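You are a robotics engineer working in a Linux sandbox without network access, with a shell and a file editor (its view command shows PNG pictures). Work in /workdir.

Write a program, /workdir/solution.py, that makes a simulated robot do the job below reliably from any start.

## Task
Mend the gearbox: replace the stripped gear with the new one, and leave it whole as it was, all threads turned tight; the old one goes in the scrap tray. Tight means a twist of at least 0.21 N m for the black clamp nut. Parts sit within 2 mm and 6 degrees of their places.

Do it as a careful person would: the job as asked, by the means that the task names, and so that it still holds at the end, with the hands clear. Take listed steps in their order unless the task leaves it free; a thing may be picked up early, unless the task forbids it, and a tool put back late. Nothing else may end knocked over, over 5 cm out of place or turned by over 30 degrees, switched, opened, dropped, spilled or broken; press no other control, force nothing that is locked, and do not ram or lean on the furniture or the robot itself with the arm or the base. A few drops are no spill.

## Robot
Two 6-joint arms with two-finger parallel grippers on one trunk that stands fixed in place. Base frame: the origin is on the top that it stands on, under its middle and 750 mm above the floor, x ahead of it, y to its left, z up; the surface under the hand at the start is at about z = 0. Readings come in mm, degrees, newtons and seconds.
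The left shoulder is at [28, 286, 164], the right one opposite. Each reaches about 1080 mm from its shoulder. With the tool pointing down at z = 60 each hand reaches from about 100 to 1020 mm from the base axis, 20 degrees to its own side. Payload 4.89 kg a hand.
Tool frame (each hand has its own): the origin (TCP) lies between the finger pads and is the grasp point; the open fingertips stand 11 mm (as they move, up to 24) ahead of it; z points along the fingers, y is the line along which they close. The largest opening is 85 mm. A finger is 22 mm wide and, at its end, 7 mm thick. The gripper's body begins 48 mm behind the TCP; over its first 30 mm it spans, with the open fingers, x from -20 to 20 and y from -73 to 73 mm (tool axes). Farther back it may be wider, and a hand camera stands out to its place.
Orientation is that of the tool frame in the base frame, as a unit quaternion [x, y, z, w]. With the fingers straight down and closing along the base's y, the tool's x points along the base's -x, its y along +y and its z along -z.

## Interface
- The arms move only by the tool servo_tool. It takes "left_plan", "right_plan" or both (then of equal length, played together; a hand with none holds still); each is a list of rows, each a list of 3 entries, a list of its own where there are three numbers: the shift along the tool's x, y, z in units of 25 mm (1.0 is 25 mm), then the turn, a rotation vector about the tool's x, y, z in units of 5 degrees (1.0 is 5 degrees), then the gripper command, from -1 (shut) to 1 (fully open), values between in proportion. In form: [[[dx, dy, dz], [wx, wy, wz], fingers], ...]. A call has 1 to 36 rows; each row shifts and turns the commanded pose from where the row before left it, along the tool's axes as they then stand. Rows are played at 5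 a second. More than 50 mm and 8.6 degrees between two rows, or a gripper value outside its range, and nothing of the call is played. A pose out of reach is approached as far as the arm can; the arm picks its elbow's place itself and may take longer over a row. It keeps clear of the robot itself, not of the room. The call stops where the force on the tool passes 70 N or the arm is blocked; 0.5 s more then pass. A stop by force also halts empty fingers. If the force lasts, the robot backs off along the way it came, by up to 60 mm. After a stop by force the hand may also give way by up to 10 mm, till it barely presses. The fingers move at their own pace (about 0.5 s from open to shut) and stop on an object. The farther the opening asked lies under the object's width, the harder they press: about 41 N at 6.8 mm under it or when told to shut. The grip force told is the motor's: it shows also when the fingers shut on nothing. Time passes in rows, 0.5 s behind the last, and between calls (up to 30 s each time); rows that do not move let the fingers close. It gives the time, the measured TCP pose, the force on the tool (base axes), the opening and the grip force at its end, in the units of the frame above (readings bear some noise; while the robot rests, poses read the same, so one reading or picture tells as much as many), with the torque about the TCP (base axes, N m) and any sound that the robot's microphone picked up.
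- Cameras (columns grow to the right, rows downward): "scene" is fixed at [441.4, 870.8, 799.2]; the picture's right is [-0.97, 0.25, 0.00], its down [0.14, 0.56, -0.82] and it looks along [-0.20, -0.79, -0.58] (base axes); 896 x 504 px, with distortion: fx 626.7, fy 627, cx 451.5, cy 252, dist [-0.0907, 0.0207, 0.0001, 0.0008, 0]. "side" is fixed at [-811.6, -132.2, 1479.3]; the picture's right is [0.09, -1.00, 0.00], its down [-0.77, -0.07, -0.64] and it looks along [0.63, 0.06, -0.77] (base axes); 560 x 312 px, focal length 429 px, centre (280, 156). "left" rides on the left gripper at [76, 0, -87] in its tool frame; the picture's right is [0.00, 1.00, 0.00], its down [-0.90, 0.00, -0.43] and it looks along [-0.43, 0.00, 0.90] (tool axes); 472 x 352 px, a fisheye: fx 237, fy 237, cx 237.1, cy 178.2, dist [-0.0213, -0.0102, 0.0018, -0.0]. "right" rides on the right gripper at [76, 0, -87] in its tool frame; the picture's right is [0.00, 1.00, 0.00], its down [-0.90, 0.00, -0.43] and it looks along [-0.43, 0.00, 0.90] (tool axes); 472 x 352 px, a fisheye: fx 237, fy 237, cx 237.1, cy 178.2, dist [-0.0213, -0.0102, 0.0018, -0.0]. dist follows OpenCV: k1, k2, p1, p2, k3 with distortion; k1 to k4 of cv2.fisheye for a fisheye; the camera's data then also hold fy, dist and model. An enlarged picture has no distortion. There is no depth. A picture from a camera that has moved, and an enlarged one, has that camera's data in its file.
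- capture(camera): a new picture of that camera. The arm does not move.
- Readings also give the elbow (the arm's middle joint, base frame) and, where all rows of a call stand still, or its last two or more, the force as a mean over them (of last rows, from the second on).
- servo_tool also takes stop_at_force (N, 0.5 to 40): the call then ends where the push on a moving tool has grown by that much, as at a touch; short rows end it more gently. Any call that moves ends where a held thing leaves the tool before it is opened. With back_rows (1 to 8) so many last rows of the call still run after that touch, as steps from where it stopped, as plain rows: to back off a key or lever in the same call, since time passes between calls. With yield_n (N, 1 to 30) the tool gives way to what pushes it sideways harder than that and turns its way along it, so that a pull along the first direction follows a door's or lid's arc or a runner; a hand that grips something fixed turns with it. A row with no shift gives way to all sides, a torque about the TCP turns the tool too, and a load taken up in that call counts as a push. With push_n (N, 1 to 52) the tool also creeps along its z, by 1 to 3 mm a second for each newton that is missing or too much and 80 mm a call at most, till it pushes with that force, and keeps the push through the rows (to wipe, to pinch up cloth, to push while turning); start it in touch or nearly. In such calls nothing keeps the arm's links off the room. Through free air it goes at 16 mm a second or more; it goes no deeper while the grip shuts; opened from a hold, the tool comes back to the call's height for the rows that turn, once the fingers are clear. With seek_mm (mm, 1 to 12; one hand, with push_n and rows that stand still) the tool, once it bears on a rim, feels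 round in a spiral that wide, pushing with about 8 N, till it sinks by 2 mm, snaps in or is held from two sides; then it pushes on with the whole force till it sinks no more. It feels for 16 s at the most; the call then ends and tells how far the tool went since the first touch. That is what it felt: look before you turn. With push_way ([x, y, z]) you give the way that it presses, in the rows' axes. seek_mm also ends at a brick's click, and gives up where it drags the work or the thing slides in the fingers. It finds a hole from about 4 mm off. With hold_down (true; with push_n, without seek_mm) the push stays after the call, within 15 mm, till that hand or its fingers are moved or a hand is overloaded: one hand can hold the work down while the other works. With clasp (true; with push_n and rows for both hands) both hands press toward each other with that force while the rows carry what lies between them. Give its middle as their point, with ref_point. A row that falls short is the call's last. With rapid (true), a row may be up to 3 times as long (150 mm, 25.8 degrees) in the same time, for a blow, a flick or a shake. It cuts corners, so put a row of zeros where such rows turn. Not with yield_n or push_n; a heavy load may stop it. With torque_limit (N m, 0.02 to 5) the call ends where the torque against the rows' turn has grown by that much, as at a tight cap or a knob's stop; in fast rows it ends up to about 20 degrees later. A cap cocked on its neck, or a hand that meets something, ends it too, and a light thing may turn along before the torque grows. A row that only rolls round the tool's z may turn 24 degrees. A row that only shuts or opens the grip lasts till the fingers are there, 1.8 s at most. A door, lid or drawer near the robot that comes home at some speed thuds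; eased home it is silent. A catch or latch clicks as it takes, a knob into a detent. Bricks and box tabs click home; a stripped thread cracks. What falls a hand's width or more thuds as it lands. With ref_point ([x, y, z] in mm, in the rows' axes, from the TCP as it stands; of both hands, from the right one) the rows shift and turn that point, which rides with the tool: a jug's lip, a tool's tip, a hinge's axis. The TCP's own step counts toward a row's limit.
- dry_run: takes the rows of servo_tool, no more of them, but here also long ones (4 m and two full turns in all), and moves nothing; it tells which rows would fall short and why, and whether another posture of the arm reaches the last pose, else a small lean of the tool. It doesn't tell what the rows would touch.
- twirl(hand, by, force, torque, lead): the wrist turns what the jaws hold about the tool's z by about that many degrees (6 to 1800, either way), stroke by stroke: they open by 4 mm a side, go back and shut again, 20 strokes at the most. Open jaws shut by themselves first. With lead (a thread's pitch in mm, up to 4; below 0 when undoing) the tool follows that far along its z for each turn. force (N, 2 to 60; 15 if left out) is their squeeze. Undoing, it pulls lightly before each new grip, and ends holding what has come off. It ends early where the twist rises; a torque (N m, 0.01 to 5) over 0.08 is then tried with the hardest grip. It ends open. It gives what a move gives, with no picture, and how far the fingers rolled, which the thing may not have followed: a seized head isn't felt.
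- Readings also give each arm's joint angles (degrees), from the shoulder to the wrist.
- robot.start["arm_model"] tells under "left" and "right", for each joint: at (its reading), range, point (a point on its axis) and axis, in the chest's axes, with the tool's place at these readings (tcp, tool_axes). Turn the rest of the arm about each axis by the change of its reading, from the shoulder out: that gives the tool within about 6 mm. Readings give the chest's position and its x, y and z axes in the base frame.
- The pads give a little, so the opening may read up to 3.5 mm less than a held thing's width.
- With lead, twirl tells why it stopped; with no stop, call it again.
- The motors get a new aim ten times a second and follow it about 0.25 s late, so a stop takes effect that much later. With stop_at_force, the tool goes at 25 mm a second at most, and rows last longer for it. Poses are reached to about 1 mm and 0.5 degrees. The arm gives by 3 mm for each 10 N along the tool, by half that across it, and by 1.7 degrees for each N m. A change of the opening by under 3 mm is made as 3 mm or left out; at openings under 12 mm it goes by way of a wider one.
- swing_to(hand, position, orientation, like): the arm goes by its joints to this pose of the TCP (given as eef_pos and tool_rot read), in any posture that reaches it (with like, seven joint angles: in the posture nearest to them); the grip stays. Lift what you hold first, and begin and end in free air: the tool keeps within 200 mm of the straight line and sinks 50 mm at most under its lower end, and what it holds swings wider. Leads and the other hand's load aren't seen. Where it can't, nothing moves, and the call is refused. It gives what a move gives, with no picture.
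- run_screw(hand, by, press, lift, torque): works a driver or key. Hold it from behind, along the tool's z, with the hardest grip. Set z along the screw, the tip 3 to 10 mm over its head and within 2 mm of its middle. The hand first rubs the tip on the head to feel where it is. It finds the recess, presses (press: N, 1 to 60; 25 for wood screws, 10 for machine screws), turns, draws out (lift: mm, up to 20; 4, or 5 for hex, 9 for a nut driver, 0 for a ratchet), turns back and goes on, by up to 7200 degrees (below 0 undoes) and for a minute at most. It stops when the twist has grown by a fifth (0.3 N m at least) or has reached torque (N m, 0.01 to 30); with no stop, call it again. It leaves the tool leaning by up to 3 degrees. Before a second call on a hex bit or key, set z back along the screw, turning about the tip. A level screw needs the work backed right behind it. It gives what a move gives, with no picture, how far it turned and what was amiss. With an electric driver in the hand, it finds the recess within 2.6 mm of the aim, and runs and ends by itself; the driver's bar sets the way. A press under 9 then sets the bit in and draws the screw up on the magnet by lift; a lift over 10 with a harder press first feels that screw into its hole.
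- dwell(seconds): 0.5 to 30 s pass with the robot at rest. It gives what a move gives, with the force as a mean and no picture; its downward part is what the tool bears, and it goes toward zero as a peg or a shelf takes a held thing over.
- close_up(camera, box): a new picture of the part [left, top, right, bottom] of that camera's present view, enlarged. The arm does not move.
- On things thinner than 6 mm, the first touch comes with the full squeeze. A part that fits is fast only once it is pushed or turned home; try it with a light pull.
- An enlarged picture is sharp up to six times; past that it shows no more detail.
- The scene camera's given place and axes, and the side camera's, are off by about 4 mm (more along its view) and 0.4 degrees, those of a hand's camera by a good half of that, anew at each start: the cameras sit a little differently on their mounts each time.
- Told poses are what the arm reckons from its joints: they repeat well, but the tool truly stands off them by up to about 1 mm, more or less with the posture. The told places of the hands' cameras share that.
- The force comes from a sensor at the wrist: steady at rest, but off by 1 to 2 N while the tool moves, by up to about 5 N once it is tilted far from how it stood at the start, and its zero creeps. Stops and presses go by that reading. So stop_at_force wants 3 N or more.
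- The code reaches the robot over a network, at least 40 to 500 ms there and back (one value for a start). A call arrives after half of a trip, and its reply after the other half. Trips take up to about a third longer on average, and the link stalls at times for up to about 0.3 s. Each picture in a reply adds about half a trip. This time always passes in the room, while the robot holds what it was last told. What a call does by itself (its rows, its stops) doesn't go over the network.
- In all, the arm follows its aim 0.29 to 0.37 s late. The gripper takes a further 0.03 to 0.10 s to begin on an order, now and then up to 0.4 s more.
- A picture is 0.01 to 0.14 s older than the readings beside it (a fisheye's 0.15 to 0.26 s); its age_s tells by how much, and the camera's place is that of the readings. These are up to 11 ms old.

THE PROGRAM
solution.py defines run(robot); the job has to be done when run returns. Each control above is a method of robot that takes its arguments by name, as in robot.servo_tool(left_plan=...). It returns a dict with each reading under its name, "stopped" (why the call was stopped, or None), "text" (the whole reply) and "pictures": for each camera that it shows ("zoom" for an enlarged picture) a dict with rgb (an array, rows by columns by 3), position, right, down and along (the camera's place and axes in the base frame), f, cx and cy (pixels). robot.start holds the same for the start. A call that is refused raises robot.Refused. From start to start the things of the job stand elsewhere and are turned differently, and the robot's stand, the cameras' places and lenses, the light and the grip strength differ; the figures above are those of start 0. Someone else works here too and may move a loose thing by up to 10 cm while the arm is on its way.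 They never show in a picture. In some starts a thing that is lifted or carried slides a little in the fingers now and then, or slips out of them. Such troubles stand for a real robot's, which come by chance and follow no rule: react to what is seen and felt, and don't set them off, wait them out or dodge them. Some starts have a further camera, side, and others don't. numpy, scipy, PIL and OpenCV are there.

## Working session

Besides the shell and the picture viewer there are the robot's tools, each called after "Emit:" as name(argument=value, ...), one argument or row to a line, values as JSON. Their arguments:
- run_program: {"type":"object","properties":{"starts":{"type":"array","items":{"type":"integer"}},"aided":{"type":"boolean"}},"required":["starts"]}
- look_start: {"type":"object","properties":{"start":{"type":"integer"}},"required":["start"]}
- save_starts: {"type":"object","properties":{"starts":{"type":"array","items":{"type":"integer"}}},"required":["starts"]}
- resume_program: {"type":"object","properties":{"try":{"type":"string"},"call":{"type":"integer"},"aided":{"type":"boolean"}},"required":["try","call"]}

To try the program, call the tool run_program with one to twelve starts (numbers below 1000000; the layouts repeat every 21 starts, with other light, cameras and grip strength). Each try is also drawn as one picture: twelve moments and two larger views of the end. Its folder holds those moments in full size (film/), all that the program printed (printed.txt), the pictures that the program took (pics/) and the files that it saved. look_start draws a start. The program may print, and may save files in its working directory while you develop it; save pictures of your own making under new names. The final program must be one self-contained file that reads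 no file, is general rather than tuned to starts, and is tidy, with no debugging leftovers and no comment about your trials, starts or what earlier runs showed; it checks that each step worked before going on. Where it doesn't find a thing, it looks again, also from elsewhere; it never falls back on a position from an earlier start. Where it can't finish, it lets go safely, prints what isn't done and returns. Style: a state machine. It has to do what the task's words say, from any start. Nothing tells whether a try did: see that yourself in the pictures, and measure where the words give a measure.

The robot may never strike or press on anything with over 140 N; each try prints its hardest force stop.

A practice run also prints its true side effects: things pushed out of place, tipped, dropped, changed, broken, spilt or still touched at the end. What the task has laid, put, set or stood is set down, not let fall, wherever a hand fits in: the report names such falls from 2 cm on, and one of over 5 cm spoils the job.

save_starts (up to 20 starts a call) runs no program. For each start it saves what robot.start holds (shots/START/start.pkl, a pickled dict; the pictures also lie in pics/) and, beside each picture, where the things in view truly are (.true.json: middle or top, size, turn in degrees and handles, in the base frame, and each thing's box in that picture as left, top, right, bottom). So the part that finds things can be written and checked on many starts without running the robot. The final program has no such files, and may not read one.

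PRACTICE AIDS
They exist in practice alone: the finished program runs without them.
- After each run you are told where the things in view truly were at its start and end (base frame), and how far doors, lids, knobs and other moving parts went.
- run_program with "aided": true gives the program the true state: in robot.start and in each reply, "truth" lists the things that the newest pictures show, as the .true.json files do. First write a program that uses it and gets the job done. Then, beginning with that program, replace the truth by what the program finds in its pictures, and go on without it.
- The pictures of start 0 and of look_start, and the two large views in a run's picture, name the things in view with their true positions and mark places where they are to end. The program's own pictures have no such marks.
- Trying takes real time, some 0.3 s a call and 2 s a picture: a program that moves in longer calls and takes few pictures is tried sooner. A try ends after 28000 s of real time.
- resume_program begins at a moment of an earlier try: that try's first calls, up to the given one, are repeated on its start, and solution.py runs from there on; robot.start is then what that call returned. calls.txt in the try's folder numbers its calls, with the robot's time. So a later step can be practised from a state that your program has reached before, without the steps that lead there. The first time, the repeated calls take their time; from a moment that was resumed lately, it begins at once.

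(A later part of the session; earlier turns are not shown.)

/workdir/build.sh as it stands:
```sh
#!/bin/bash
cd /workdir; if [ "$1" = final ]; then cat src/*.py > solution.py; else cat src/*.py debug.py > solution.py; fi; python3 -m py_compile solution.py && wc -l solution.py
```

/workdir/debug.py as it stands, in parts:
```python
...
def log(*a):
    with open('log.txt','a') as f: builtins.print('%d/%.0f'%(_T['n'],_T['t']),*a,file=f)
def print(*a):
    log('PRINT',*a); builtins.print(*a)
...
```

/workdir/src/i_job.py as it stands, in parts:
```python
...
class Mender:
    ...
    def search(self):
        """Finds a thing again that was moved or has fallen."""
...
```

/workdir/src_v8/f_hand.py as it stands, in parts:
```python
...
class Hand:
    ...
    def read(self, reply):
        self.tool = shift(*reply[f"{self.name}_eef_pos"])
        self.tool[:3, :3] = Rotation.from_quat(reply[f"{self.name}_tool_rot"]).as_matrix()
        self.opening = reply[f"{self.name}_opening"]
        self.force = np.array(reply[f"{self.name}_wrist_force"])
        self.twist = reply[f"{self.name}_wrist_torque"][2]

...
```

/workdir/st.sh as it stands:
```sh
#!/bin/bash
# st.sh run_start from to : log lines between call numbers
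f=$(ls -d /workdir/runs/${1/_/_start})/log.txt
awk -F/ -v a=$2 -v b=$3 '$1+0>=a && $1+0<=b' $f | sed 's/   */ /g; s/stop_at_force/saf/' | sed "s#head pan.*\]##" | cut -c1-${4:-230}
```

```bash
cd /workdir && python3 - <<'E'
import glob,re,numpy as np
for f in sorted(glob.glob('/workdir/runs/040_*/log.txt')):
    L=open(f).read().split('\n'); out=[];p=0;ff=0; F=[];st=None;last=None
    for l in L:
        if 'STATE' in l: st=l.split()[2]; p='tighten' in l; out+=[last,'|']*p
        else:
            m=re.search(r'F \((\S+) (\S+) (\S+)\) T(-?[\d.]+) op \S+ (\S+)',l)
            if m and p: out.append(m[4]); ff=m[5]
            if m: last=m[4]
            if m and st in('unscrew','run_down','tighten'): F.append(np.hypot(float(m[1]),float(m[2])))
    print(f[14:26],'Fmax %.1f'%max(F),ff,' '.join(out))
E
grep -il -E "crack" runs/*/log.txt | head; n=$(grep "PRINT aim" runs/040_start704/log.txt | cut -d/ -f1); ./st.sh 040_704 $((n-28)) $((n+14)) 190 | grep -v " loc "; grep -h -E "sound|thud|heard" runs/040_*/log.txt | cut -c1-200 | head
```

```text
040_start693 Fmax 9.1 45.2 -0.05 | 0.02 0.03 0.00 0.01 0.13 0.15 0.19 0.17 0.23 0.27 0.22 0.31 0.37
040_start699 Fmax 7.6 43.0 -0.13 | -0.01 -0.02 0.01 0.15 0.17 0.25 0.27 0.32 0.26 0.31 0.38
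040_start702 Fmax 7.3 32.5 -0.18 | -0.02 -0.01 -0.02 -0.02 0.17 0.27 0.24 0.29 0.41
040_start704 Fmax 5.8 33.0 -0.13 | 0.00 0.00 0.00 -0.01 0.18 0.24 0.29 0.36 0.28 0.38 0.35
040_start705 Fmax 8.6 39.8 -0.13 | 0.03 0.02 0.01 0.03 0.22 0.23 0.30 0.35 0.45
040_start708 Fmax 5.8 38.5 -0.13 | 0.02 0.01 0.01 0.06 0.21 0.25 0.23 0.22 0.31 0.45 0.44
040_start714 Fmax 9.1 34.7 -0.14 | 0.01 0.01 0.01 0.00 0.22 0.22 0.32 0.39
040_start720 Fmax 7.9 38.3 -0.07 | 0.02 0.02 0.01 0.01 0.01 0.18 0.19 0.20 0.25 0.27 0.31 0.47 0.48
040_start726 Fmax 7.1 37.3 -0.12 | 0.02 0.01 0.02 0.02 0.02 0.20 0.21 0.28 0.33 0.40
040_start729 Fmax 4.7 31.6 -0.14 | 0.01 -0.01 -0.01 0.00 0.19 0.23 0.16 0.34 0.35
231/477 r 5 (201.2 185.0 55.9) q-32 F (0.0 -0.2 0.4) T-0.01 op 38.8 0.1
232/477 confirm new gear None (201.1 186.1 4.0) y81.3 t0.0 err (0.1 0.1 0.1) y0 truetilt 0
233/479 r 3 (201.0 186.5 56.2) q-32 F (0.1 -0.1 -0.2) T-0.02 op 38.8 0.1
233/479 settle (-0.11 0.44 0.28) (0.16 0.01 -0.06)
234/481 r 5 {'saf': 6} (201.9 186.4 39.2) q-32 F (0.0 0.0 0.6) T-0.01 op 38.8 0.0
235/483 r 1 (201.9 186.3 39.2) q-32 F (-0.3 -0.2 0.6) T-0.02 op 26.9 32.6
235/483 STATE lift new gear case right cpu74
236/485 r 6 (201.8 185.8 152.9) q-32 F (-0.4 -0.3 -0.4) T-0.06 op 26.9 32.7
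236/485 STATE set_down new gear table right cpu74
238/491 r 7 (370.9 360.0 152.1) q-37 F (-0.5 -0.2 -0.3) T-0.02 op 26.9 32.8
239/491 sight_load 0.3 hold (0.3 -0.3 35.2) (371.3 359.8 116.9) y81.2 t0.3 err (0.3 -0.3 -0.0) y0 truetilt 0
240/498 r 23 {'saf': 5} (370.8 360.1 44.4) q-37 F (-0.6 0.1 0.1) T-0.02 op 26.9 32.9
241/500 r 11 {'saf': 4} (370.8 360.0 35.6) q-37 F (-0.2 -0.1 1.1) T-0.01 op 26.9 32.9 stopped in row 8 (right hand): touch
241/500 STATE release new gear table right cpu78
242/502 r 1 (370.7 360.0 35.5) q-37 F (-0.5 0.1 0.4) T-0.01 op 38.4 0.0
243/504 r 5 (370.9 360.2 151.3) q-37 F (0.0 -0.1 -0.4) T-0.03 op 38.8 0.1
244/506 r 1 (370.9 360.3 151.1) q-37 F (-0.3 0.1 -0.1) T-0.03 op 84.7 0.0
245/506 sight new gear None (371.2 360.3 0.0) y81.2 t0.0 err (0.2 0.3 0.1) y0 truetilt 0
245/506 STATE approach new gear case right cpu78
245/506 plan left lean 15 w 26.6 (373.2 357.6 36.6) y126.2 t165.0 taker None
247/513 r 20 (314.8 -185.3 649.2) q-0 F (-0.5 0.1 0.2) T-0.02 op 84.7 0.0
249/518 l 15 (373.7 360.2 151.9) q-57 F (-0.8 -0.7 0.7) T-0.04 op 85.3 0.1
250/518 sight new gear None (370.7 359.6 0.0) y81.2 t0.0 err (-0.3 -0.4 0.1) y0 truetilt 0
250/518 STATE take new gear case left cpu80
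250/518 plan left lean 15 w 26.6 (372.7 357.0 36.6) y126.2 t165.0 taker None
251/522 l 5 (373.3 360.2 54.0) q-57 F (-1.2 -0.2 0.8) T-0.02 op 39.1 0.1
252/522 confirm new gear None (371.0 359.8 0.0) y81.2 t0.0 err (-0.0 -0.2 0.1) y0 truetilt 0
253/524 l 3 (373.3 357.0 53.8) q-56 F (-1.0 -0.4 0.5) T-0.03 op 39.1 0.1
253/524 settle (0.42 -0.21 -0.15) (-0.11 0.01 -0.06)
254/526 l 5 {'saf': 6} (373.7 356.9 36.6) q-56 F (-1.0 -0.2 0.8) T-0.01 op 39.1 0.1
255/528 l 1 (373.7 356.9 36.7) q-56 F (-0.9 -0.2 1.1) T-0.01 op 26.9 32.5
255/528 STATE lift new gear case left cpu81
256/530 l 6 (372.8 356.7 152.1) q-56 F (-1.1 -0.2 -0.2) T-0.05 op 26.9 32.8
256/530 STATE aim new gear case left cpu81
258/534 l 13 (160.7 -121.6 150.8) q84 F (-0.5 0.0 -0.4) T0.02 op 26.9 32.7
259/534 sight_load 10.2 hold (-5.5 0.3 32.5) (157.7 -122.3 118.0) y159.8 t10.1 err (-0.7 0.4 -0.0) y-0 truetilt 10
259/534 STATE aim new gear case left cpu82
259/534 PRINT aim: the left hand reaches no place for the new gear
259/534 STATE recover new gear table left cpu82
259/534 STATE set_down new gear table left cpu82
261/538 l 3 (247.8 -101.5 150.8) q79 F (-1.1 -0.2 0.8) T0.00 op 26.9 32.9
262/538 sight_load 0.0 hold (-5.7 0.5 32.2) (250.3 -99.5 118.3) y159.7 t0.3 err (-0.7 -0.6 0.4) y-0 truetilt 1
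263/545 l 23 {'saf': 5} (246.9 -101.3 40.5) q79 F (-1.2 -0.2 0.4) T0.02 op 26.9 32.7
264/547 l 11 {'saf': 4} (247.7 -101.2 32.8) q79 F (-0.2 -0.6 0.8) T0.02 op 26.9 32.8 stopped in row 7 (left hand): touch
264/547 STATE release new gear table left cpu83
265/549 l 1 (247.6 -101.2 32.8) q79 F (-0.6 -0.4 0.3) T0.01 op 38.4 0.0
266/551 l 5 (247.5 -100.7 152.0) q79 F (-1.1 0.4 -0.5) T0.01 op 38.4 0.0
267/552 l 1 (247.5 -100.7 151.8) q79 F (-1.1 0.2 -0.2) T0.00 op 84.7 0.1
268/552 sight new gear None (250.6 -99.5 0.0) y159.7 t0.0 err (-0.4 -0.5 0.1) y-0 truetilt 0
268/552 STATE approach new gear case left cpu83
268/552 plan left lean 15 w 26.6 (250.9 -96.3 36.6) y-95.3 t165.0 taker None
270/557 l 9 (251.0 -96.2 151.8) q137 F (-0.5 0.1 0.2) T0.03 op 84.7 0.1
271/557 sight new gear None (250.8 -99.6 0.0) y159.7 t0.0 err (-0.2 -0.6 0.1) y-0 truetilt 0
271/557 STATE take new gear case left cpu85
271/557 plan left lean 15 w 26.6 (251.1 -96.4 36.6) y-95.3 t165.0 taker None
272/562 l 5 (251.0 -95.6 54.2) q136 F (-0.6 0.1 0.7) T0.05 op 38.8 0.0
273/562 confirm new gear None (250.4 -99.4 0.0) y159.7 t0.0 err (-0.6 -0.4 0.1) y-0 truetilt 0
273/562 settle (0.35 0.55 0.25) (0.19 -0.21 0.05)
```

```bash
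cd /workdir && rm -rf src_v9 && cp -r src src_v9 && ./build.sh final && grep -n -i -E "debug|truth|open\(|pickle|trial|todo" solution.py; awk 'length>120' solution.py
```

```text
2142 solution.py
```

Emit:
run_program(
  starts=[735,736,737,738,739,740,741,742,743,744,745,746],
)

```text
start 735: the program ran to its end; ended at 744 s after 383 calls; force stops 0; side effects: none; picture: runs/041_start735/film.png
truly, at the start (base frame, mm): gearbox case middle [142.0, -8.0, 45.0], turned -72.0 degrees; brass pinion middle [125.0, 45.0, 59.0], turned -72.0 degrees; new gear middle [237.0, 250.0, 14.0], turned -83.0 degrees; orange output gear middle [152.0, -38.0, 82.0], turned -72.0 degrees; clear gearbox cover middle [142.0, -8.0, 84.0], turned -72.0 degrees; black clamp nut middle [137.0, 7.0, 93.0], turned -72.0 degrees; stripped gear middle [137.0, 7.0, 64.0], turned -72.0 degrees; gears scrap top [212.0, -373.0, 4.0], turned -73.0 degrees; gearbox leaflet middle [468.0, -89.0, 133.0], turned -99.0 degrees; spares tray middle [241.0, 251.0, 21.0], turned -83.0 degrees; green plug middle [376.0, -596.0, 11.0], turned -180.0 degrees; green plug middle [332.0, -596.0, 11.0], turned 180.0 degrees
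truly, at the end (base frame, mm): gearbox case middle [141.0, -9.0, 45.0], turned -71.0 degrees; brass pinion middle [123.0, 44.0, 59.0], turned -71.0 degrees; new gear middle [137.0, 6.0, 64.0], turned -71.0 degrees; orange output gear middle [152.0, -39.0, 82.0], turned -71.0 degrees; clear gearbox cover middle [142.0, -8.0, 84.0], turned -72.0 degrees; black clamp nut middle [136.0, 6.0, 93.0], turned 134.0 degrees; stripped gear middle [202.0, -373.0, 14.0], turned -12.0 degrees; gears scrap top [212.0, -373.0, 4.0], turned -73.0 degrees
take: the cover is not where it was expected
The gearbox is mended; its nut was turned to 0.31 N m.

start 736: the program ran to its end; ended at 763 s after 355 calls; force stops 0; side effects: none; picture: runs/041_start736/film.png
truly, at the start (base frame, mm): gearbox case middle [199.0, 56.0, 45.0], turned -116.0 degrees; brass pinion middle [224.0, 106.0, 59.0], turned -116.0 degrees; new gear middle [206.0, 311.0, 14.0], turned -89.0 degrees; orange output gear middle [185.0, 27.0, 82.0], turned -116.0 degrees; clear gearbox cover middle [199.0, 56.0, 84.0], turned -116.0 degrees; black clamp nut middle [206.0, 70.0, 93.0], turned -116.0 degrees; stripped gear middle [206.0, 70.0, 64.0], turned -116.0 degrees; gears scrap top [230.0, -295.0, 4.0], turned -64.0 degrees; gearbox leaflet middle [435.0, 66.0, 133.0], turned -91.0 degrees
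truly, at the end (base frame, mm): gearbox case middle [199.0, 55.0, 45.0], turned -116.0 degrees; brass pinion middle [224.0, 105.0, 59.0], turned -116.0 degrees; new gear middle [206.0, 70.0, 64.0], turned -116.0 degrees; orange output gear middle [184.0, 26.0, 82.0], turned 153.0 degrees; clear gearbox cover middle [198.0, 55.0, 84.0], turned -116.0 degrees; black clamp nut middle [206.0, 69.0, 93.0], turned -97.0 degrees; stripped gear middle [250.0, -311.0, 14.0], turned 177.0 degrees; gears scrap top [230.0, -295.0, 4.0], turned -64.0 degrees
lift: the cover slipped out of the fingers
The gearbox is mended; its nut was turned to 0.41 N m.

start 737: the program ran to its end; ended at 596 s after 312 calls; force stops 0; side effects: none; picture: runs/041_start737/film.png
truly, at the start (base frame, mm): gearbox case middle [208.0, 21.0, 45.0], turned -73.0 degrees; brass pinion middle [192.0, 75.0, 59.0], turned -73.0 degrees; new gear middle [207.0, 235.0, 14.0], turned -108.0 degrees; orange output gear middle [218.0, -9.0, 82.0], turned -73.0 degrees; clear gearbox cover middle [208.0, 21.0, 84.0], turned -73.0 degrees; black clamp nut middle [203.0, 36.0, 93.0], turned -73.0 degrees; stripped gear middle [203.0, 36.0, 64.0], turned -73.0 degrees; gears scrap top [203.0, -343.0, 4.0], turned -94.0 degrees; gearbox leaflet middle [470.0, 9.0, 133.0], turned -85.0 degrees; scrap tray middle [203.0, -343.0, 26.0], turned -94.0 degrees
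truly, at the end (base frame, mm): gearbox case middle [208.0, 22.0, 45.0], turned -73.0 degrees; brass pinion middle [191.0, 76.0, 59.0], turned -73.0 degrees; new gear middle [203.0, 38.0, 64.0], turned -163.0 degrees; orange output gear middle [217.0, -8.0, 82.0], turned -163.0 degrees; clear gearbox cover middle [208.0, 22.0, 84.0], turned -73.0 degrees; black clamp nut middle [203.0, 38.0, 93.0], turned 159.0 degrees; stripped gear middle [210.0, -318.0, 14.0], turned -92.0 degrees; gears scrap top [203.0, -343.0, 4.0], turned -94.0 degrees
The gearbox is mended; its nut was turned to 0.32 N m.

start 738: the program ran to its end; ended at 671 s after 364 calls; force stops 0; side effects: none; picture: runs/041_start738/film.png
truly, at the start (base frame, mm): gearbox case middle [153.0, -75.0, 45.0], turned -86.0 degrees; brass pinion middle [149.0, -19.0, 59.0], turned -86.0 degrees; new gear middle [205.0, 223.0, 14.0], turned -124.0 degrees; orange output gear middle [156.0, -107.0, 82.0], turned -86.0 degrees; clear gearbox cover middle [153.0, -75.0, 84.0], turned -86.0 degrees; black clamp nut middle [152.0, -59.0, 93.0], turned -86.0 degrees; stripped gear middle [152.0, -59.0, 64.0], turned -86.0 degrees; gears scrap top [198.0, -375.0, 4.0], turned -96.0 degrees; gearbox leaflet middle [468.0, -100.0, 133.0], turned -77.0 degrees; green plug middle [376.0, -646.0, 11.0], turned -180.0 degrees; green plug middle [332.0, -646.0, 11.0], turned 180.0 degrees; green lead middle [354.0, -748.0, 7.0]; red plug middle [294.0, -648.0, 10.0], turned -180.0 degrees
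truly, at the end (base frame, mm): gearbox case middle [152.0, -73.0, 45.0], turned -85.0 degrees; brass pinion middle [148.0, -17.0, 59.0], turned -85.0 degrees; new gear middle [151.0, -57.0, 64.0], turned -86.0 degrees; orange output gear middle [155.0, -105.0, 82.0], turned -85.0 degrees; clear gearbox cover middle [152.0, -73.0, 84.0], turned -85.0 degrees; black clamp nut middle [151.0, -57.0, 93.0], turned -60.0 degrees; stripped gear middle [204.0, -355.0, 14.0], turned -96.0 degrees; gears scrap top [198.0, -375.0, 4.0], turned -96.0 degrees
The gearbox is mended; its nut was turned to 0.33 N m.

start 739: the program ran to its end; ended at 788 s after 360 calls; force stops 0; side effects: none; picture: runs/041_start739/film.png
truly, at the start (base frame, mm): gearbox case middle [178.0, 22.0, 45.0], turned -39.0 degrees; brass pinion middle [135.0, 57.0, 59.0], turned -39.0 degrees; new gear middle [294.0, 294.0, 14.0], turned -85.0 degrees; orange output gear middle [203.0, 2.0, 82.0], turned -39.0 degrees; clear gearbox cover middle [178.0, 22.0, 84.0], turned -39.0 degrees; black clamp nut middle [166.0, 32.0, 93.0], turned -39.0 degrees; stripped gear middle [166.0, 32.0, 64.0], turned -39.0 degrees; gears scrap top [242.0, -329.0, 4.0], turned -65.0 degrees; gearbox leaflet middle [463.0, -37.0, 133.0], turned -89.0 degrees
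truly, at the end (base frame, mm): gearbox case middle [177.0, 21.0, 45.0], turned -39.0 degrees; brass pinion middle [134.0, 56.0, 59.0], turned -38.0 degrees; new gear middle [165.0, 31.0, 64.0], turned -129.0 degrees; orange output gear middle [202.0, 1.0, 82.0], turned -129.0 degrees; clear gearbox cover middle [178.0, 21.0, 84.0], turned -39.0 degrees; black clamp nut middle [165.0, 31.0, 93.0], turned 176.0 degrees; stripped gear middle [237.0, -328.0, 14.0], turned -65.0 degrees; gears scrap top [242.0, -329.0, 4.0], turned -65.0 degrees
The gearbox is mended; its nut was turned to 0.36 N m.

start 740: the program ran to its end; ended at 580 s after 302 calls; force stops 0; side effects: none; picture: runs/041_start740/film.png
truly, at the start (base frame, mm): gearbox case middle [193.0, -38.0, 45.0], turned -108.0 degrees; brass pinion middle [210.0, 15.0, 59.0], turned -108.0 degrees; new gear middle [217.0, 178.0, 14.0], turned -89.0 degrees; orange output gear middle [183.0, -69.0, 82.0], turned -108.0 degrees; clear gearbox cover middle [193.0, -38.0, 84.0], turned -108.0 degrees; black clamp nut middle [198.0, -23.0, 93.0], turned -108.0 degrees; stripped gear middle [198.0, -23.0, 64.0], turned -108.0 degrees; gears scrap top [212.0, -426.0, 4.0], turned -77.0 degrees; gearbox leaflet middle [445.0, -159.0, 133.0], turned -91.0 degrees; green plug middle [376.0, -646.0, 11.0], turned -180.0 degrees; green plug middle [332.0, -646.0, 11.0], turned 180.0 degrees; scrap tray middle [212.0, -426.0, 26.0], turned -77.0 degrees; red plug middle [294.0, -648.0, 10.0], turned -180.0 degrees; red plug middle [250.0, -648.0, 10.0], turned -180.0 degrees; green lead middle [354.0, -748.0, 7.0]
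truly, at the end (base frame, mm): gearbox case middle [193.0, -37.0, 45.0], turned -108.0 degrees; brass pinion middle [210.0, 16.0, 59.0], turned -108.0 degrees; new gear middle [197.0, -22.0, 64.0], turned -108.0 degrees; orange output gear middle [183.0, -68.0, 82.0], turned -18.0 degrees; clear gearbox cover middle [192.0, -37.0, 84.0], turned -107.0 degrees; black clamp nut middle [198.0, -22.0, 93.0], turned 154.0 degrees; stripped gear middle [198.0, -451.0, 14.0], turned 162.0 degrees; gears scrap top [212.0, -426.0, 4.0], turned -77.0 degrees
The gearbox is mended; its nut was turned to 0.35 N m.

start 741: the program ran to its end; ended at 811 s after 405 calls; force stops 0; side effects: none; picture: runs/041_start741/film.png
truly, at the start (base frame, mm): gearbox case middle [153.0, 11.0, 45.0], turned -59.0 degrees; new gear middle [241.0, 251.0, 14.0], turned -94.0 degrees; orange output gear middle [170.0, -16.0, 82.0], turned -59.0 degrees; clear gearbox cover middle [153.0, 11.0, 84.0], turned -59.0 degrees; black clamp nut middle [145.0, 25.0, 93.0], turned -59.0 degrees; stripped gear middle [145.0, 25.0, 64.0], turned -59.0 degrees; gears scrap top [216.0, -292.0, 4.0], turned -70.0 degrees; gearbox leaflet middle [452.0, -87.0, 133.0], turned -88.0 degrees
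truly, at the end (base frame, mm): gearbox case middle [152.0, 10.0, 45.0], turned -58.0 degrees; brass pinion middle [122.0, 58.0, 59.0], turned -58.0 degrees; new gear middle [144.0, 24.0, 64.0], turned -58.0 degrees; orange output gear middle [169.0, -17.0, 82.0], turned -58.0 degrees; clear gearbox cover middle [152.0, 10.0, 84.0], turned -58.0 degrees; black clamp nut middle [143.0, 24.0, 93.0], turned -49.0 degrees; stripped gear middle [218.0, -293.0, 14.0], turned -12.0 degrees; gears scrap top [216.0, -292.0, 4.0], turned -70.0 degrees
take: the new gear is not where it was expected
The gearbox is mended; its nut was turned to 0.33 N m.

start 742: the program ran to its end; ended at 725 s after 342 calls; force stops 0; side effects: none; picture: runs/041_start742/film.png
truly, at the start (base frame, mm): gearbox case middle [188.0, -148.0, 45.0], turned -47.0 degrees; brass pinion middle [149.0, -107.0, 59.0], turned -47.0 degrees; new gear middle [216.0, 191.0, 14.0], turned -106.0 degrees; orange output gear middle [210.0, -171.0, 82.0], turned -47.0 degrees; clear gearbox cover middle [188.0, -148.0, 84.0], turned -47.0 degrees; black clamp nut middle [177.0, -137.0, 93.0], turned -47.0 degrees; stripped gear middle [177.0, -137.0, 64.0], turned -47.0 degrees; gears scrap top [210.0, -351.0, 4.0], turned -78.0 degrees; gearbox leaflet middle [470.0, -79.0, 133.0], turned -104.0 degrees; green plug middle [376.0, -597.0, 11.0], turned -180.0 degrees; green lead middle [354.0, -699.0, 7.0]; green plug middle [332.0, -597.0, 11.0], turned 180.0 degrees; red plug middle [294.0, -598.0, 10.0], turned 180.0 degrees; red lead middle [272.0, -699.0, 7.0]; red plug middle [250.0, -598.0, 10.0], turned -180.0 degrees; blue plug middle [212.0, -599.0, 9.0], turned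 -180.0 degrees
truly, at the end (base frame, mm): gearbox case middle [187.0, -147.0, 45.0], turned -47.0 degrees; brass pinion middle [148.0, -106.0, 59.0], turned -48.0 degrees; new gear middle [176.0, -135.0, 64.0], turned -137.0 degrees; orange output gear middle [209.0, -170.0, 82.0], turned -57.0 degrees; clear gearbox cover middle [187.0, -147.0, 84.0], turned -47.0 degrees; black clamp nut middle [176.0, -135.0, 93.0], turned 47.0 degrees; stripped gear middle [215.0, -326.0, 14.0], turned -18.0 degrees; gears scrap top [210.0, -351.0, 4.0], turned -78.0 degrees
The gearbox is mended; its nut was turned to 0.32 N m.

start 743: the program ran to its end; ended at 695 s after 339 calls; force stops 0; side effects: none; picture: runs/041_start743/film.png
truly, at the start (base frame, mm): gearbox case middle [207.0, -180.0, 45.0], turned -90.0 degrees; brass pinion middle [207.0, -124.0, 59.0], turned -90.0 degrees; new gear middle [209.0, 219.0, 14.0], turned -102.0 degrees; orange output gear middle [207.0, -212.0, 82.0], turned -90.0 degrees; clear gearbox cover middle [207.0, -180.0, 84.0], turned -90.0 degrees; black clamp nut middle [207.0, -164.0, 93.0], turned -90.0 degrees; stripped gear middle [207.0, -164.0, 64.0], turned -90.0 degrees; gears scrap top [246.0, -381.0, 4.0], turned -60.0 degrees; gearbox leaflet middle [472.0, -130.0, 133.0], turned -93.0 degrees; scrap tray middle [246.0, -381.0, 26.0], turned -60.0 degrees; green plug middle [376.0, -646.0, 11.0], turned -180.0 degrees; green plug middle [332.0, -646.0, 11.0], turned 180.0 degrees; red plug middle [294.0, -648.0, 10.0], turned -180.0 degrees; red plug middle [250.0, -648.0, 10.0], turned -180.0 degrees
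truly, at the end (base frame, mm): gearbox case middle [206.0, -179.0, 45.0], turned -89.0 degrees; brass pinion middle [206.0, -123.0, 59.0], turned -79.0 degrees; new gear middle [206.0, -163.0, 64.0], turned 175.0 degrees; orange output gear middle [206.0, -211.0, 82.0], turned -86.0 degrees; clear gearbox cover middle [206.0, -179.0, 84.0], turned -89.0 degrees; black clamp nut middle [206.0, -163.0, 93.0], turned -3.0 degrees; stripped gear middle [265.0, -395.0, 14.0], turned -121.0 degrees; gears scrap top [246.0, -381.0, 4.0], turned -60.0 degrees
The gearbox is mended; its nut was turned to 0.33 N m.

start 744: the program ran to its end; ended at 734 s after 376 calls; force stops 0; side effects: none; picture: runs/041_start744/film.png
truly, at the start (base frame, mm): gearbox case middle [138.0, -3.0, 45.0], turned -90.0 degrees; brass pinion middle [138.0, 53.0, 59.0], turned -90.0 degrees; new gear middle [205.0, 193.0, 14.0], turned -80.0 degrees; orange output gear middle [138.0, -35.0, 82.0], turned -90.0 degrees; clear gearbox cover middle [138.0, -3.0, 84.0], turned -90.0 degrees; black clamp nut middle [138.0, 13.0, 93.0], turned -90.0 degrees; stripped gear middle [138.0, 13.0, 64.0], turned -90.0 degrees; gears scrap top [230.0, -293.0, 4.0], turned -77.0 degrees; gearbox leaflet middle [484.0, -29.0, 133.0], turned -71.0 degrees; spares tray middle [209.0, 193.0, 21.0], turned -80.0 degrees; green plug middle [376.0, -546.0, 11.0], turned -180.0 degrees
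truly, at the end (base frame, mm): gearbox case middle [137.0, -3.0, 45.0], turned -90.0 degrees; brass pinion middle [137.0, 52.0, 59.0], turned -90.0 degrees; new gear middle [137.0, 13.0, 64.0], turned -90.0 degrees; orange output gear middle [137.0, -36.0, 82.0], turned -89.0 degrees; clear gearbox cover middle [137.0, -4.0, 84.0], turned -90.0 degrees; black clamp nut middle [137.0, 13.0, 93.0], turned -65.0 degrees; stripped gear middle [227.0, -297.0, 14.0], turned -18.0 degrees; gears scrap top [230.0, -293.0, 4.0], turned -77.0 degrees
take: the output gear is not where it was expected
The gearbox is mended; its nut was turned to 0.36 N m.

start 745: the program ran to its end; ended at 708 s after 395 calls; force stops 0; side effects: none; picture: runs/041_start745/film.png
truly, at the start (base frame, mm): gearbox case middle [208.0, -298.0, 45.0], turned -54.0 degrees; brass pinion middle [174.0, -253.0, 59.0], turned -54.0 degrees; new gear middle [233.0, -20.0, 14.0], turned -93.0 degrees; orange output gear middle [227.0, -324.0, 82.0], turned -54.0 degrees; clear gearbox cover middle [208.0, -298.0, 84.0], turned -54.0 degrees; black clamp nut middle [198.0, -285.0, 93.0], turned -54.0 degrees; stripped gear middle [198.0, -285.0, 64.0], turned -54.0 degrees; gears scrap top [198.0, -607.0, 4.0], turned -110.0 degrees; gearbox leaflet middle [482.0, -312.0, 133.0], turned -72.0 degrees; spares tray middle [237.0, -21.0, 21.0], turned -93.0 degrees; blue t-shirt middle [310.0, 272.0, 28.0], its own corners (two of the hem, then the upper outer ends) [[252.0, 220.0, 2.0], [289.0, 308.0, 1.0], [369.0, 208.0, 1.0], [327.0, 225.0, 37.0]], the middle of its top edge [335.0, 235.0, 29.0], 22% lying open
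truly, at the end (base frame, mm): gearbox case middle [206.0, -297.0, 45.0], turned -54.0 degrees; brass pinion middle [173.0, -251.0, 59.0], turned -55.0 degrees; new gear middle [197.0, -284.0, 64.0], turned -53.0 degrees; orange output gear middle [226.0, -322.0, 82.0], turned 126.0 degrees; clear gearbox cover middle [206.0, -296.0, 84.0], turned -53.0 degrees; black clamp nut middle [197.0, -284.0, 93.0], turned 172.0 degrees; stripped gear middle [195.0, -588.0, 14.0], turned 131.0 degrees; gears scrap top [198.0, -607.0, 4.0], turned -110.0 degrees
The gearbox is mended; its nut was turned to 0.31 N m.

start 746: the program ran to its end; ended at 861 s after 438 calls; force stops 0; side effects: none; picture: runs/041_start746/film.png
truly, at the start (base frame, mm): gearbox case middle [119.0, -156.0, 45.0], turned -19.0 degrees; brass pinion middle [66.0, -138.0, 59.0], turned -19.0 degrees; new gear middle [201.0, 186.0, 14.0], turned -99.0 degrees; orange output gear middle [149.0, -167.0, 82.0], turned -19.0 degrees; clear gearbox cover middle [119.0, -156.0, 84.0], turned -19.0 degrees; black clamp nut middle [104.0, -151.0, 93.0], turned -19.0 degrees; stripped gear middle [104.0, -151.0, 64.0], turned -19.0 degrees; gears scrap top [198.0, -381.0, 4.0], turned -94.0 degrees; gearbox leaflet middle [427.0, -112.0, 133.0], turned -86.0 degrees; green plug middle [376.0, -596.0, 11.0], turned -180.0 degrees; green plug middle [332.0, -596.0, 11.0], turned 180.0 degrees; red plug middle [294.0, -598.0, 10.0], turned -180.0 degrees; green lead middle [354.0, -698.0, 7.0]; red plug middle [250.0, -598.0, 10.0], turned -180.0 degrees
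truly, at the end (base frame, mm): gearbox case middle [118.0, -156.0, 45.0], turned -19.0 degrees; brass pinion middle [65.0, -137.0, 59.0], turned -20.0 degrees; new gear middle [103.0, -150.0, 64.0], turned -109.0 degrees; orange output gear middle [148.0, -166.0, 82.0], turned 71.0 degrees; clear gearbox cover middle [118.0, -155.0, 84.0], turned -19.0 degrees; black clamp nut middle [103.0, -150.0, 93.0], turned 7.0 degrees; stripped gear middle [185.0, -361.0, 14.0], turned 26.0 degrees; gears scrap top [198.0, -381.0, 4.0], turned -94.0 degrees
The gearbox is mended; its nut was turned to 0.34 N m.
```

Emit:
run_program(
  starts=[747,748,749,750,751,752,753,754,755,767,768,773],
)

```text
start 747: the program ran to its end; ended at 811 s after 462 calls; force stops 0; side effects: none; picture: runs/042_start747/film.png
truly, at the start (base frame, mm): gearbox case middle [214.0, 450.0, 45.0], turned 97.0 degrees; brass pinion middle [221.0, 395.0, 59.0], turned 97.0 degrees; new gear middle [93.0, 162.0, 14.0], turned 84.0 degrees; orange output gear middle [210.0, 482.0, 82.0], turned 97.0 degrees; clear gearbox cover middle [214.0, 450.0, 84.0], turned 97.0 degrees; black clamp nut middle [216.0, 435.0, 93.0], turned 97.0 degrees; stripped gear middle [216.0, 435.0, 64.0], turned 97.0 degrees; gears scrap top [88.0, 740.0, 4.0], turned 112.0 degrees
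truly, at the end (base frame, mm): gearbox case middle [215.0, 448.0, 45.0], turned 97.0 degrees; brass pinion middle [222.0, 393.0, 59.0], turned 97.0 degrees; new gear middle [217.0, 432.0, 64.0], turned -173.0 degrees; orange output gear middle [211.0, 480.0, 82.0], turned 97.0 degrees; clear gearbox cover middle [215.0, 448.0, 84.0], turned 97.0 degrees; black clamp nut middle [217.0, 432.0, 93.0], turned 142.0 degrees; stripped gear middle [105.0, 725.0, 14.0], turned 111.0 degrees; gears scrap top [88.0, 740.0, 4.0], turned 112.0 degrees
The gearbox is mended; its nut was turned to 0.32 N m.

start 748: the program ran to its end; ended at 817 s after 397 calls; force stops 0; side effects: none; picture: runs/042_start748/film.png
truly, at the start (base frame, mm): gearbox case middle [246.0, -289.0, 45.0], turned -97.0 degrees; brass pinion middle [253.0, -233.0, 59.0], turned -97.0 degrees; new gear middle [214.0, -92.0, 14.0], turned -86.0 degrees; orange output gear middle [242.0, -321.0, 82.0], turned -97.0 degrees; clear gearbox cover middle [246.0, -289.0, 84.0], turned -97.0 degrees; black clamp nut middle [248.0, -273.0, 93.0], turned -97.0 degrees; stripped gear middle [248.0, -273.0, 64.0], turned -97.0 degrees; gears scrap top [231.0, -629.0, 4.0], turned -113.0 degrees; gearbox leaflet middle [470.0, -330.0, 133.0], turned -97.0 degrees; scrap tray middle [231.0, -629.0, 26.0], turned -113.0 degrees; spares tray middle [218.0, -92.0, 21.0], turned -86.0 degrees
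truly, at the end (base frame, mm): gearbox case middle [246.0, -288.0, 45.0], turned -97.0 degrees; brass pinion middle [253.0, -233.0, 59.0], turned -97.0 degrees; new gear middle [248.0, -273.0, 64.0], turned -98.0 degrees; orange output gear middle [242.0, -320.0, 82.0], turned -97.0 degrees; clear gearbox cover middle [246.0, -288.0, 84.0], turned -97.0 degrees; black clamp nut middle [248.0, -273.0, 93.0], turned 106.0 degrees; stripped gear middle [230.0, -640.0, 14.0], turned -113.0 degrees; gears scrap top [231.0, -629.0, 4.0], turned -113.0 degrees
lift: the cover slipped out of the fingers
The gearbox is mended; its nut was turned to 0.36 N m.

start 749: the program ran to its end; ended at 627 s after 347 calls; force stops 0; side effects: none; picture: runs/042_start749/film.png
truly, at the start (base frame, mm): gearbox case middle [187.0, 28.0, 45.0], turned -65.0 degrees; brass pinion middle [163.0, 79.0, 59.0], turned -65.0 degrees; new gear middle [213.0, 289.0, 14.0], turned -65.0 degrees; orange output gear middle [200.0, -1.0, 82.0], turned -65.0 degrees; clear gearbox cover middle [187.0, 28.0, 84.0], turned -65.0 degrees; black clamp nut middle [180.0, 42.0, 93.0], turned -65.0 degrees; stripped gear middle [180.0, 42.0, 64.0], turned -65.0 degrees; gears scrap top [201.0, -312.0, 4.0], turned -82.0 degrees; gearbox leaflet middle [483.0, 45.0, 133.0], turned -73.0 degrees; spares tray middle [217.0, 291.0, 21.0], turned -65.0 degrees; blue t-shirt middle [311.0, 572.0, 28.0], its own corners (two of the hem, then the upper outer ends) [[252.0, 520.0, 2.0], [290.0, 608.0, 1.0], [369.0, 508.0, 1.0], [327.0, 525.0, 37.0]], the middle of its top edge [335.0, 535.0, 29.0], 22% lying open
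truly, at the end (base frame, mm): gearbox case middle [186.0, 27.0, 45.0], turned -65.0 degrees; brass pinion middle [162.0, 78.0, 59.0], turned -65.0 degrees; new gear middle [179.0, 42.0, 64.0], turned -65.0 degrees; orange output gear middle [200.0, -2.0, 82.0], turned -155.0 degrees; clear gearbox cover middle [186.0, 27.0, 84.0], turned -65.0 degrees; black clamp nut middle [179.0, 41.0, 93.0], turned 8.0 degrees; stripped gear middle [197.0, -312.0, 14.0], turned -142.0 degrees; gears scrap top [201.0, -312.0, 4.0], turned -82.0 degrees
The gearbox is mended; its nut was turned to 0.31 N m.

start 750: the program ran to its end; ended at 859 s after 376 calls; force stops 0; side effects: none; picture: runs/042_start750/film.png
truly, at the start (base frame, mm): gearbox case middle [153.0, -49.0, 45.0], turned -60.0 degrees; brass pinion middle [124.0, -1.0, 59.0], turned -60.0 degrees; new gear middle [201.0, 214.0, 14.0], turned -76.0 degrees; orange output gear middle [169.0, -77.0, 82.0], turned -60.0 degrees; clear gearbox cover middle [153.0, -49.0, 84.0], turned -60.0 degrees; black clamp nut middle [145.0, -36.0, 93.0], turned -60.0 degrees; stripped gear middle [145.0, -36.0, 64.0], turned -60.0 degrees; gears scrap top [236.0, -285.0, 4.0], turned -69.0 degrees; gearbox leaflet middle [414.0, 90.0, 133.0], turned -91.0 degrees; green plug middle [376.0, -547.0, 11.0], turned -180.0 degrees; green plug middle [332.0, -547.0, 11.0], turned 180.0 degrees; red plug middle [294.0, -548.0, 10.0], turned 180.0 degrees; green lead middle [354.0, -649.0, 7.0]; red plug middle [250.0, -548.0, 10.0], turned -180.0 degrees
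truly, at the end (base frame, mm): gearbox case middle [151.0, -50.0, 45.0], turned -59.0 degrees; brass pinion middle [123.0, -2.0, 59.0], turned -59.0 degrees; new gear middle [143.0, -36.0, 64.0], turned 31.0 degrees; orange output gear middle [168.0, -77.0, 82.0], turned -59.0 degrees; clear gearbox cover middle [151.0, -50.0, 84.0], turned -59.0 degrees; black clamp nut middle [143.0, -37.0, 93.0], turned -23.0 degrees; stripped gear middle [233.0, -287.0, 14.0], turned -129.0 degrees; gears scrap top [236.0, -285.0, 4.0], turned -69.0 degrees
set_down: the right arm found no free way
The gearbox is mended; its nut was turned to 0.39 N m.

start 751: the program ran to its end; ended at 607 s after 302 calls; force stops 0; side effects: none; picture: runs/042_start751/film.png
truly, at the start (base frame, mm): gearbox case middle [198.0, 55.0, 45.0], turned -69.0 degrees; brass pinion middle [178.0, 107.0, 59.0], turned -69.0 degrees; new gear middle [215.0, 321.0, 14.0], turned -68.0 degrees; orange output gear middle [210.0, 25.0, 82.0], turned -69.0 degrees; clear gearbox cover middle [198.0, 55.0, 84.0], turned -69.0 degrees; black clamp nut middle [192.0, 70.0, 93.0], turned -69.0 degrees; stripped gear middle [192.0, 70.0, 64.0], turned -69.0 degrees; gears scrap top [226.0, -281.0, 4.0], turned -96.0 degrees; gearbox leaflet middle [469.0, -62.0, 133.0], turned -78.0 degrees; blue t-shirt middle [311.0, 572.0, 28.0], its own corners (two of the hem, then the upper outer ends) [[252.0, 520.0, 2.0], [290.0, 608.0, 1.0], [369.0, 508.0, 1.0], [327.0, 525.0, 37.0]], the middle of its top edge [335.0, 535.0, 29.0], 22% lying open; spares tray middle [219.0, 323.0, 21.0], turned -68.0 degrees
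truly, at the end (base frame, mm): gearbox case middle [197.0, 55.0, 45.0], turned -69.0 degrees; brass pinion middle [177.0, 107.0, 59.0], turned -69.0 degrees; new gear middle [191.0, 70.0, 64.0], turned -69.0 degrees; orange output gear middle [209.0, 25.0, 82.0], turned -68.0 degrees; clear gearbox cover middle [197.0, 55.0, 84.0], turned -69.0 degrees; black clamp nut middle [191.0, 70.0, 93.0], turned -108.0 degrees; stripped gear middle [224.0, -283.0, 14.0], turned -97.0 degrees; gears scrap top [226.0, -281.0, 4.0], turned -96.0 degrees
The gearbox is mended; its nut was turned to 0.34 N m.

start 752: the program ran to its end; ended at 606 s after 304 calls; force stops 0; side effects: none; picture: runs/042_start752/film.png
truly, at the start (base frame, mm): gearbox case middle [475.0, 190.0, 45.0], turned 79.0 degrees; brass pinion middle [465.0, 135.0, 59.0], turned 79.0 degrees; new gear middle [388.0, -149.0, 14.0], turned 88.0 degrees; orange output gear middle [481.0, 221.0, 82.0], turned 79.0 degrees; clear gearbox cover middle [475.0, 190.0, 84.0], turned 79.0 degrees; black clamp nut middle [472.0, 174.0, 93.0], turned 79.0 degrees; stripped gear middle [472.0, 174.0, 64.0], turned 79.0 degrees; gears scrap top [393.0, 406.0, 4.0], turned 62.0 degrees; spares tray middle [384.0, -148.0, 21.0], turned 88.0 degrees; scrap tray middle [393.0, 406.0, 26.0], turned 62.0 degrees; gearbox leaflet middle [181.0, 19.0, 133.0], turned 87.0 degrees; blue plug middle [432.0, 648.0, 9.0], turned 0.0 degrees; blue plug middle [388.0, 648.0, 9.0], turned 0.0 degrees; white plug middle [470.0, 646.0, 10.0], turned 0.0 degrees
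truly, at the end (base frame, mm): gearbox case middle [474.0, 190.0, 45.0], turned 79.0 degrees; brass pinion middle [463.0, 135.0, 59.0], turned 79.0 degrees; new gear middle [470.0, 174.0, 64.0], turned 169.0 degrees; orange output gear middle [480.0, 221.0, 82.0], turned 78.0 degrees; clear gearbox cover middle [474.0, 190.0, 84.0], turned 79.0 degrees; black clamp nut middle [471.0, 174.0, 93.0], turned 103.0 degrees; stripped gear middle [374.0, 396.0, 14.0], turned 120.0 degrees; gears scrap top [393.0, 406.0, 4.0], turned 62.0 degrees
take: the cover is not where it was expected
The gearbox is mended; its nut was turned to 0.37 N m.

start 753: the program ran to its end; ended at 727 s after 356 calls; force stops 0; side effects: none; picture: runs/042_start753/film.png
truly, at the start (base frame, mm): gearbox case middle [174.0, 8.0, 45.0], turned -84.0 degrees; brass pinion middle [169.0, 64.0, 59.0], turned -84.0 degrees; new gear middle [237.0, 217.0, 14.0], turned -67.0 degrees; orange output gear middle [177.0, -24.0, 82.0], turned -84.0 degrees; clear gearbox cover middle [174.0, 8.0, 84.0], turned -84.0 degrees; black clamp nut middle [173.0, 24.0, 93.0], turned -84.0 degrees; stripped gear middle [173.0, 24.0, 64.0], turned -84.0 degrees; gears scrap top [235.0, -299.0, 4.0], turned -84.0 degrees; gearbox leaflet middle [482.0, 61.0, 133.0], turned -79.0 degrees; scrap tray middle [235.0, -299.0, 26.0], turned -84.0 degrees; spares tray middle [241.0, 219.0, 21.0], turned -67.0 degrees
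truly, at the end (base frame, mm): gearbox case middle [173.0, 6.0, 45.0], turned -84.0 degrees; brass pinion middle [167.0, 62.0, 59.0], turned -83.0 degrees; new gear middle [171.0, 22.0, 64.0], turned -84.0 degrees; orange output gear middle [176.0, -26.0, 82.0], turned -84.0 degrees; clear gearbox cover middle [173.0, 6.0, 84.0], turned -83.0 degrees; black clamp nut middle [171.0, 22.0, 93.0], turned -45.0 degrees; stripped gear middle [231.0, -304.0, 14.0], turned -144.0 degrees; gears scrap top [235.0, -299.0, 4.0], turned -84.0 degrees
The gearbox is mended; its nut was turned to 0.36 N m.

start 754: the program ran to its end; ended at 629 s after 322 calls; force stops 0; side effects: none; picture: runs/042_start754/film.png
truly, at the start (base frame, mm): gearbox case middle [197.0, 3.0, 45.0], turned -107.0 degrees; brass pinion middle [213.0, 57.0, 59.0], turned -107.0 degrees; new gear middle [206.0, 229.0, 14.0], turned -107.0 degrees; orange output gear middle [188.0, -27.0, 82.0], turned -107.0 degrees; clear gearbox cover middle [197.0, 3.0, 84.0], turned -107.0 degrees; black clamp nut middle [202.0, 18.0, 93.0], turned -107.0 degrees; stripped gear middle [202.0, 18.0, 64.0], turned -107.0 degrees; gears scrap top [222.0, -291.0, 4.0], turned -87.0 degrees; gearbox leaflet middle [472.0, 109.0, 133.0], turned -93.0 degrees
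truly, at the end (base frame, mm): gearbox case middle [197.0, 2.0, 45.0], turned -107.0 degrees; brass pinion middle [213.0, 56.0, 59.0], turned -108.0 degrees; new gear middle [201.0, 18.0, 64.0], turned -107.0 degrees; orange output gear middle [187.0, -29.0, 82.0], turned -17.0 degrees; clear gearbox cover middle [197.0, 2.0, 84.0], turned -108.0 degrees; black clamp nut middle [201.0, 17.0, 93.0], turned 163.0 degrees; stripped gear middle [220.0, -289.0, 14.0], turned -87.0 degrees; gears scrap top [222.0, -291.0, 4.0], turned -87.0 degrees
The gearbox is mended; its nut was turned to 0.34 N m.

start 755: the program ran to its end; ended at 674 s after 334 calls; force stops 0; side effects: none; picture: runs/042_start755/film.png
truly, at the start (base frame, mm): gearbox case middle [251.0, 20.0, 45.0], turned -98.0 degrees; brass pinion middle [258.0, 76.0, 59.0], turned -98.0 degrees; new gear middle [214.0, 240.0, 14.0], turned -70.0 degrees; orange output gear middle [246.0, -11.0, 82.0], turned -98.0 degrees; clear gearbox cover middle [251.0, 20.0, 84.0], turned -98.0 degrees; black clamp nut middle [253.0, 36.0, 93.0], turned -98.0 degrees; stripped gear middle [253.0, 36.0, 64.0], turned -98.0 degrees; gears scrap top [208.0, -291.0, 4.0], turned -73.0 degrees; gearbox leaflet middle [437.0, 66.0, 133.0], turned -87.0 degrees
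truly, at the end (base frame, mm): gearbox case middle [250.0, 20.0, 45.0], turned -98.0 degrees; brass pinion middle [258.0, 75.0, 59.0], turned -98.0 degrees; new gear middle [252.0, 36.0, 64.0], turned -8.0 degrees; orange output gear middle [246.0, -11.0, 82.0], turned 82.0 degrees; clear gearbox cover middle [250.0, 20.0, 84.0], turned -98.0 degrees; black clamp nut middle [252.0, 36.0, 93.0], turned 94.0 degrees; stripped gear middle [209.0, -297.0, 14.0], turned 167.0 degrees; gears scrap top [208.0, -291.0, 4.0], turned -73.0 degrees
The gearbox is mended; its nut was turned to 0.34 N m.

start 767: the program ran to its end; ended at 847 s after 427 calls; force stops 0; side effects: none; picture: runs/042_start767/film.png
truly, at the start (base frame, mm): gearbox case middle [119.0, -156.0, 45.0], turned -19.0 degrees; brass pinion middle [66.0, -138.0, 59.0], turned -19.0 degrees; new gear middle [201.0, 186.0, 14.0], turned -99.0 degrees; orange output gear middle [149.0, -167.0, 82.0], turned -19.0 degrees; clear gearbox cover middle [119.0, -156.0, 84.0], turned -19.0 degrees; black clamp nut middle [104.0, -151.0, 93.0], turned -19.0 degrees; stripped gear middle [104.0, -151.0, 64.0], turned -19.0 degrees; gears scrap top [198.0, -381.0, 4.0], turned -94.0 degrees; gearbox leaflet middle [427.0, -112.0, 133.0], turned -86.0 degrees; green plug middle [376.0, -596.0, 11.0], turned -180.0 degrees; green plug middle [332.0, -596.0, 11.0], turned 180.0 degrees; red plug middle [294.0, -598.0, 10.0], turned -180.0 degrees; green lead middle [354.0, -698.0, 7.0]; red plug middle [250.0, -598.0, 10.0], turned -180.0 degrees; red lead middle [272.0, -699.0, 7.0]; blue plug middle [212.0, -598.0, 9.0], turned -180.0 degrees
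truly, at the end (base frame, mm): gearbox case middle [118.0, -154.0, 45.0], turned -20.0 degrees; brass pinion middle [65.0, -135.0, 59.0], turned -20.0 degrees; new gear middle [102.0, -149.0, 64.0], turned -20.0 degrees; orange output gear middle [148.0, -165.0, 82.0], turned 70.0 degrees; clear gearbox cover middle [118.0, -155.0, 84.0], turned -20.0 degrees; black clamp nut middle [103.0, -149.0, 93.0], turned -21.0 degrees; stripped gear middle [203.0, -360.0, 14.0], turned 26.0 degrees; gears scrap top [198.0, -381.0, 4.0], turned -94.0 degrees
The gearbox is mended; its nut was turned to 0.37 N m.

start 768: the program ran to its end; ended at 796 s after 449 calls; force stops 0; side effects: none; picture: runs/042_start768/film.png
truly, at the start (base frame, mm): gearbox case middle [214.0, 451.0, 45.0], turned 97.0 degrees; brass pinion middle [221.0, 395.0, 59.0], turned 97.0 degrees; new gear middle [93.0, 162.0, 14.0], turned 84.0 degrees; orange output gear middle [210.0, 482.0, 82.0], turned 97.0 degrees; clear gearbox cover middle [214.0, 451.0, 84.0], turned 97.0 degrees; black clamp nut middle [216.0, 435.0, 93.0], turned 97.0 degrees; stripped gear middle [216.0, 435.0, 64.0], turned 97.0 degrees; gears scrap top [88.0, 740.0, 4.0], turned 112.0 degrees
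truly, at the end (base frame, mm): gearbox case middle [213.0, 449.0, 45.0], turned 97.0 degrees; brass pinion middle [220.0, 393.0, 59.0], turned 97.0 degrees; new gear middle [215.0, 433.0, 64.0], turned 7.0 degrees; orange output gear middle [209.0, 481.0, 82.0], turned 97.0 degrees; clear gearbox cover middle [213.0, 449.0, 84.0], turned 97.0 degrees; black clamp nut middle [214.0, 433.0, 93.0], turned 121.0 degrees; stripped gear middle [104.0, 731.0, 14.0], turned -128.0 degrees; gears scrap top [88.0, 740.0, 4.0], turned 112.0 degrees
The gearbox is mended; its nut was turned to 0.36 N m.

start 773: the program ran to its end; ended at 738 s after 372 calls; force stops 0; side effects: none; picture: runs/042_start773/film.png
truly, at the start (base frame, mm): gearbox case middle [475.0, 190.0, 45.0], turned 79.0 degrees; brass pinion middle [465.0, 135.0, 59.0], turned 79.0 degrees; new gear middle [388.0, -149.0, 14.0], turned 88.0 degrees; orange output gear middle [481.0, 221.0, 82.0], turned 79.0 degrees; clear gearbox cover middle [475.0, 190.0, 84.0], turned 79.0 degrees; black clamp nut middle [472.0, 174.0, 93.0], turned 79.0 degrees; stripped gear middle [472.0, 174.0, 64.0], turned 79.0 degrees; gears scrap top [393.0, 407.0, 4.0], turned 62.0 degrees; scrap tray middle [393.0, 407.0, 26.0], turned 62.0 degrees; spares tray middle [384.0, -148.0, 21.0], turned 88.0 degrees; gearbox leaflet middle [181.0, 19.0, 133.0], turned 87.0 degrees; red plug middle [306.0, 648.0, 10.0], turned 0.0 degrees; red plug middle [350.0, 648.0, 10.0], turned 0.0 degrees; green plug middle [268.0, 647.0, 11.0], turned 0.0 degrees
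truly, at the end (base frame, mm): gearbox case middle [473.0, 191.0, 45.0], turned 79.0 degrees; brass pinion middle [462.0, 136.0, 59.0], turned 79.0 degrees; new gear middle [470.0, 175.0, 64.0], turned -11.0 degrees; orange output gear middle [479.0, 222.0, 82.0], turned 79.0 degrees; clear gearbox cover middle [473.0, 191.0, 84.0], turned 79.0 degrees; black clamp nut middle [470.0, 175.0, 93.0], turned -122.0 degrees; stripped gear middle [395.0, 408.0, 14.0], turned -178.0 degrees; gears scrap top [393.0, 407.0, 4.0], turned 62.0 degrees
The gearbox is mended; its nut was turned to 0.34 N m.
```

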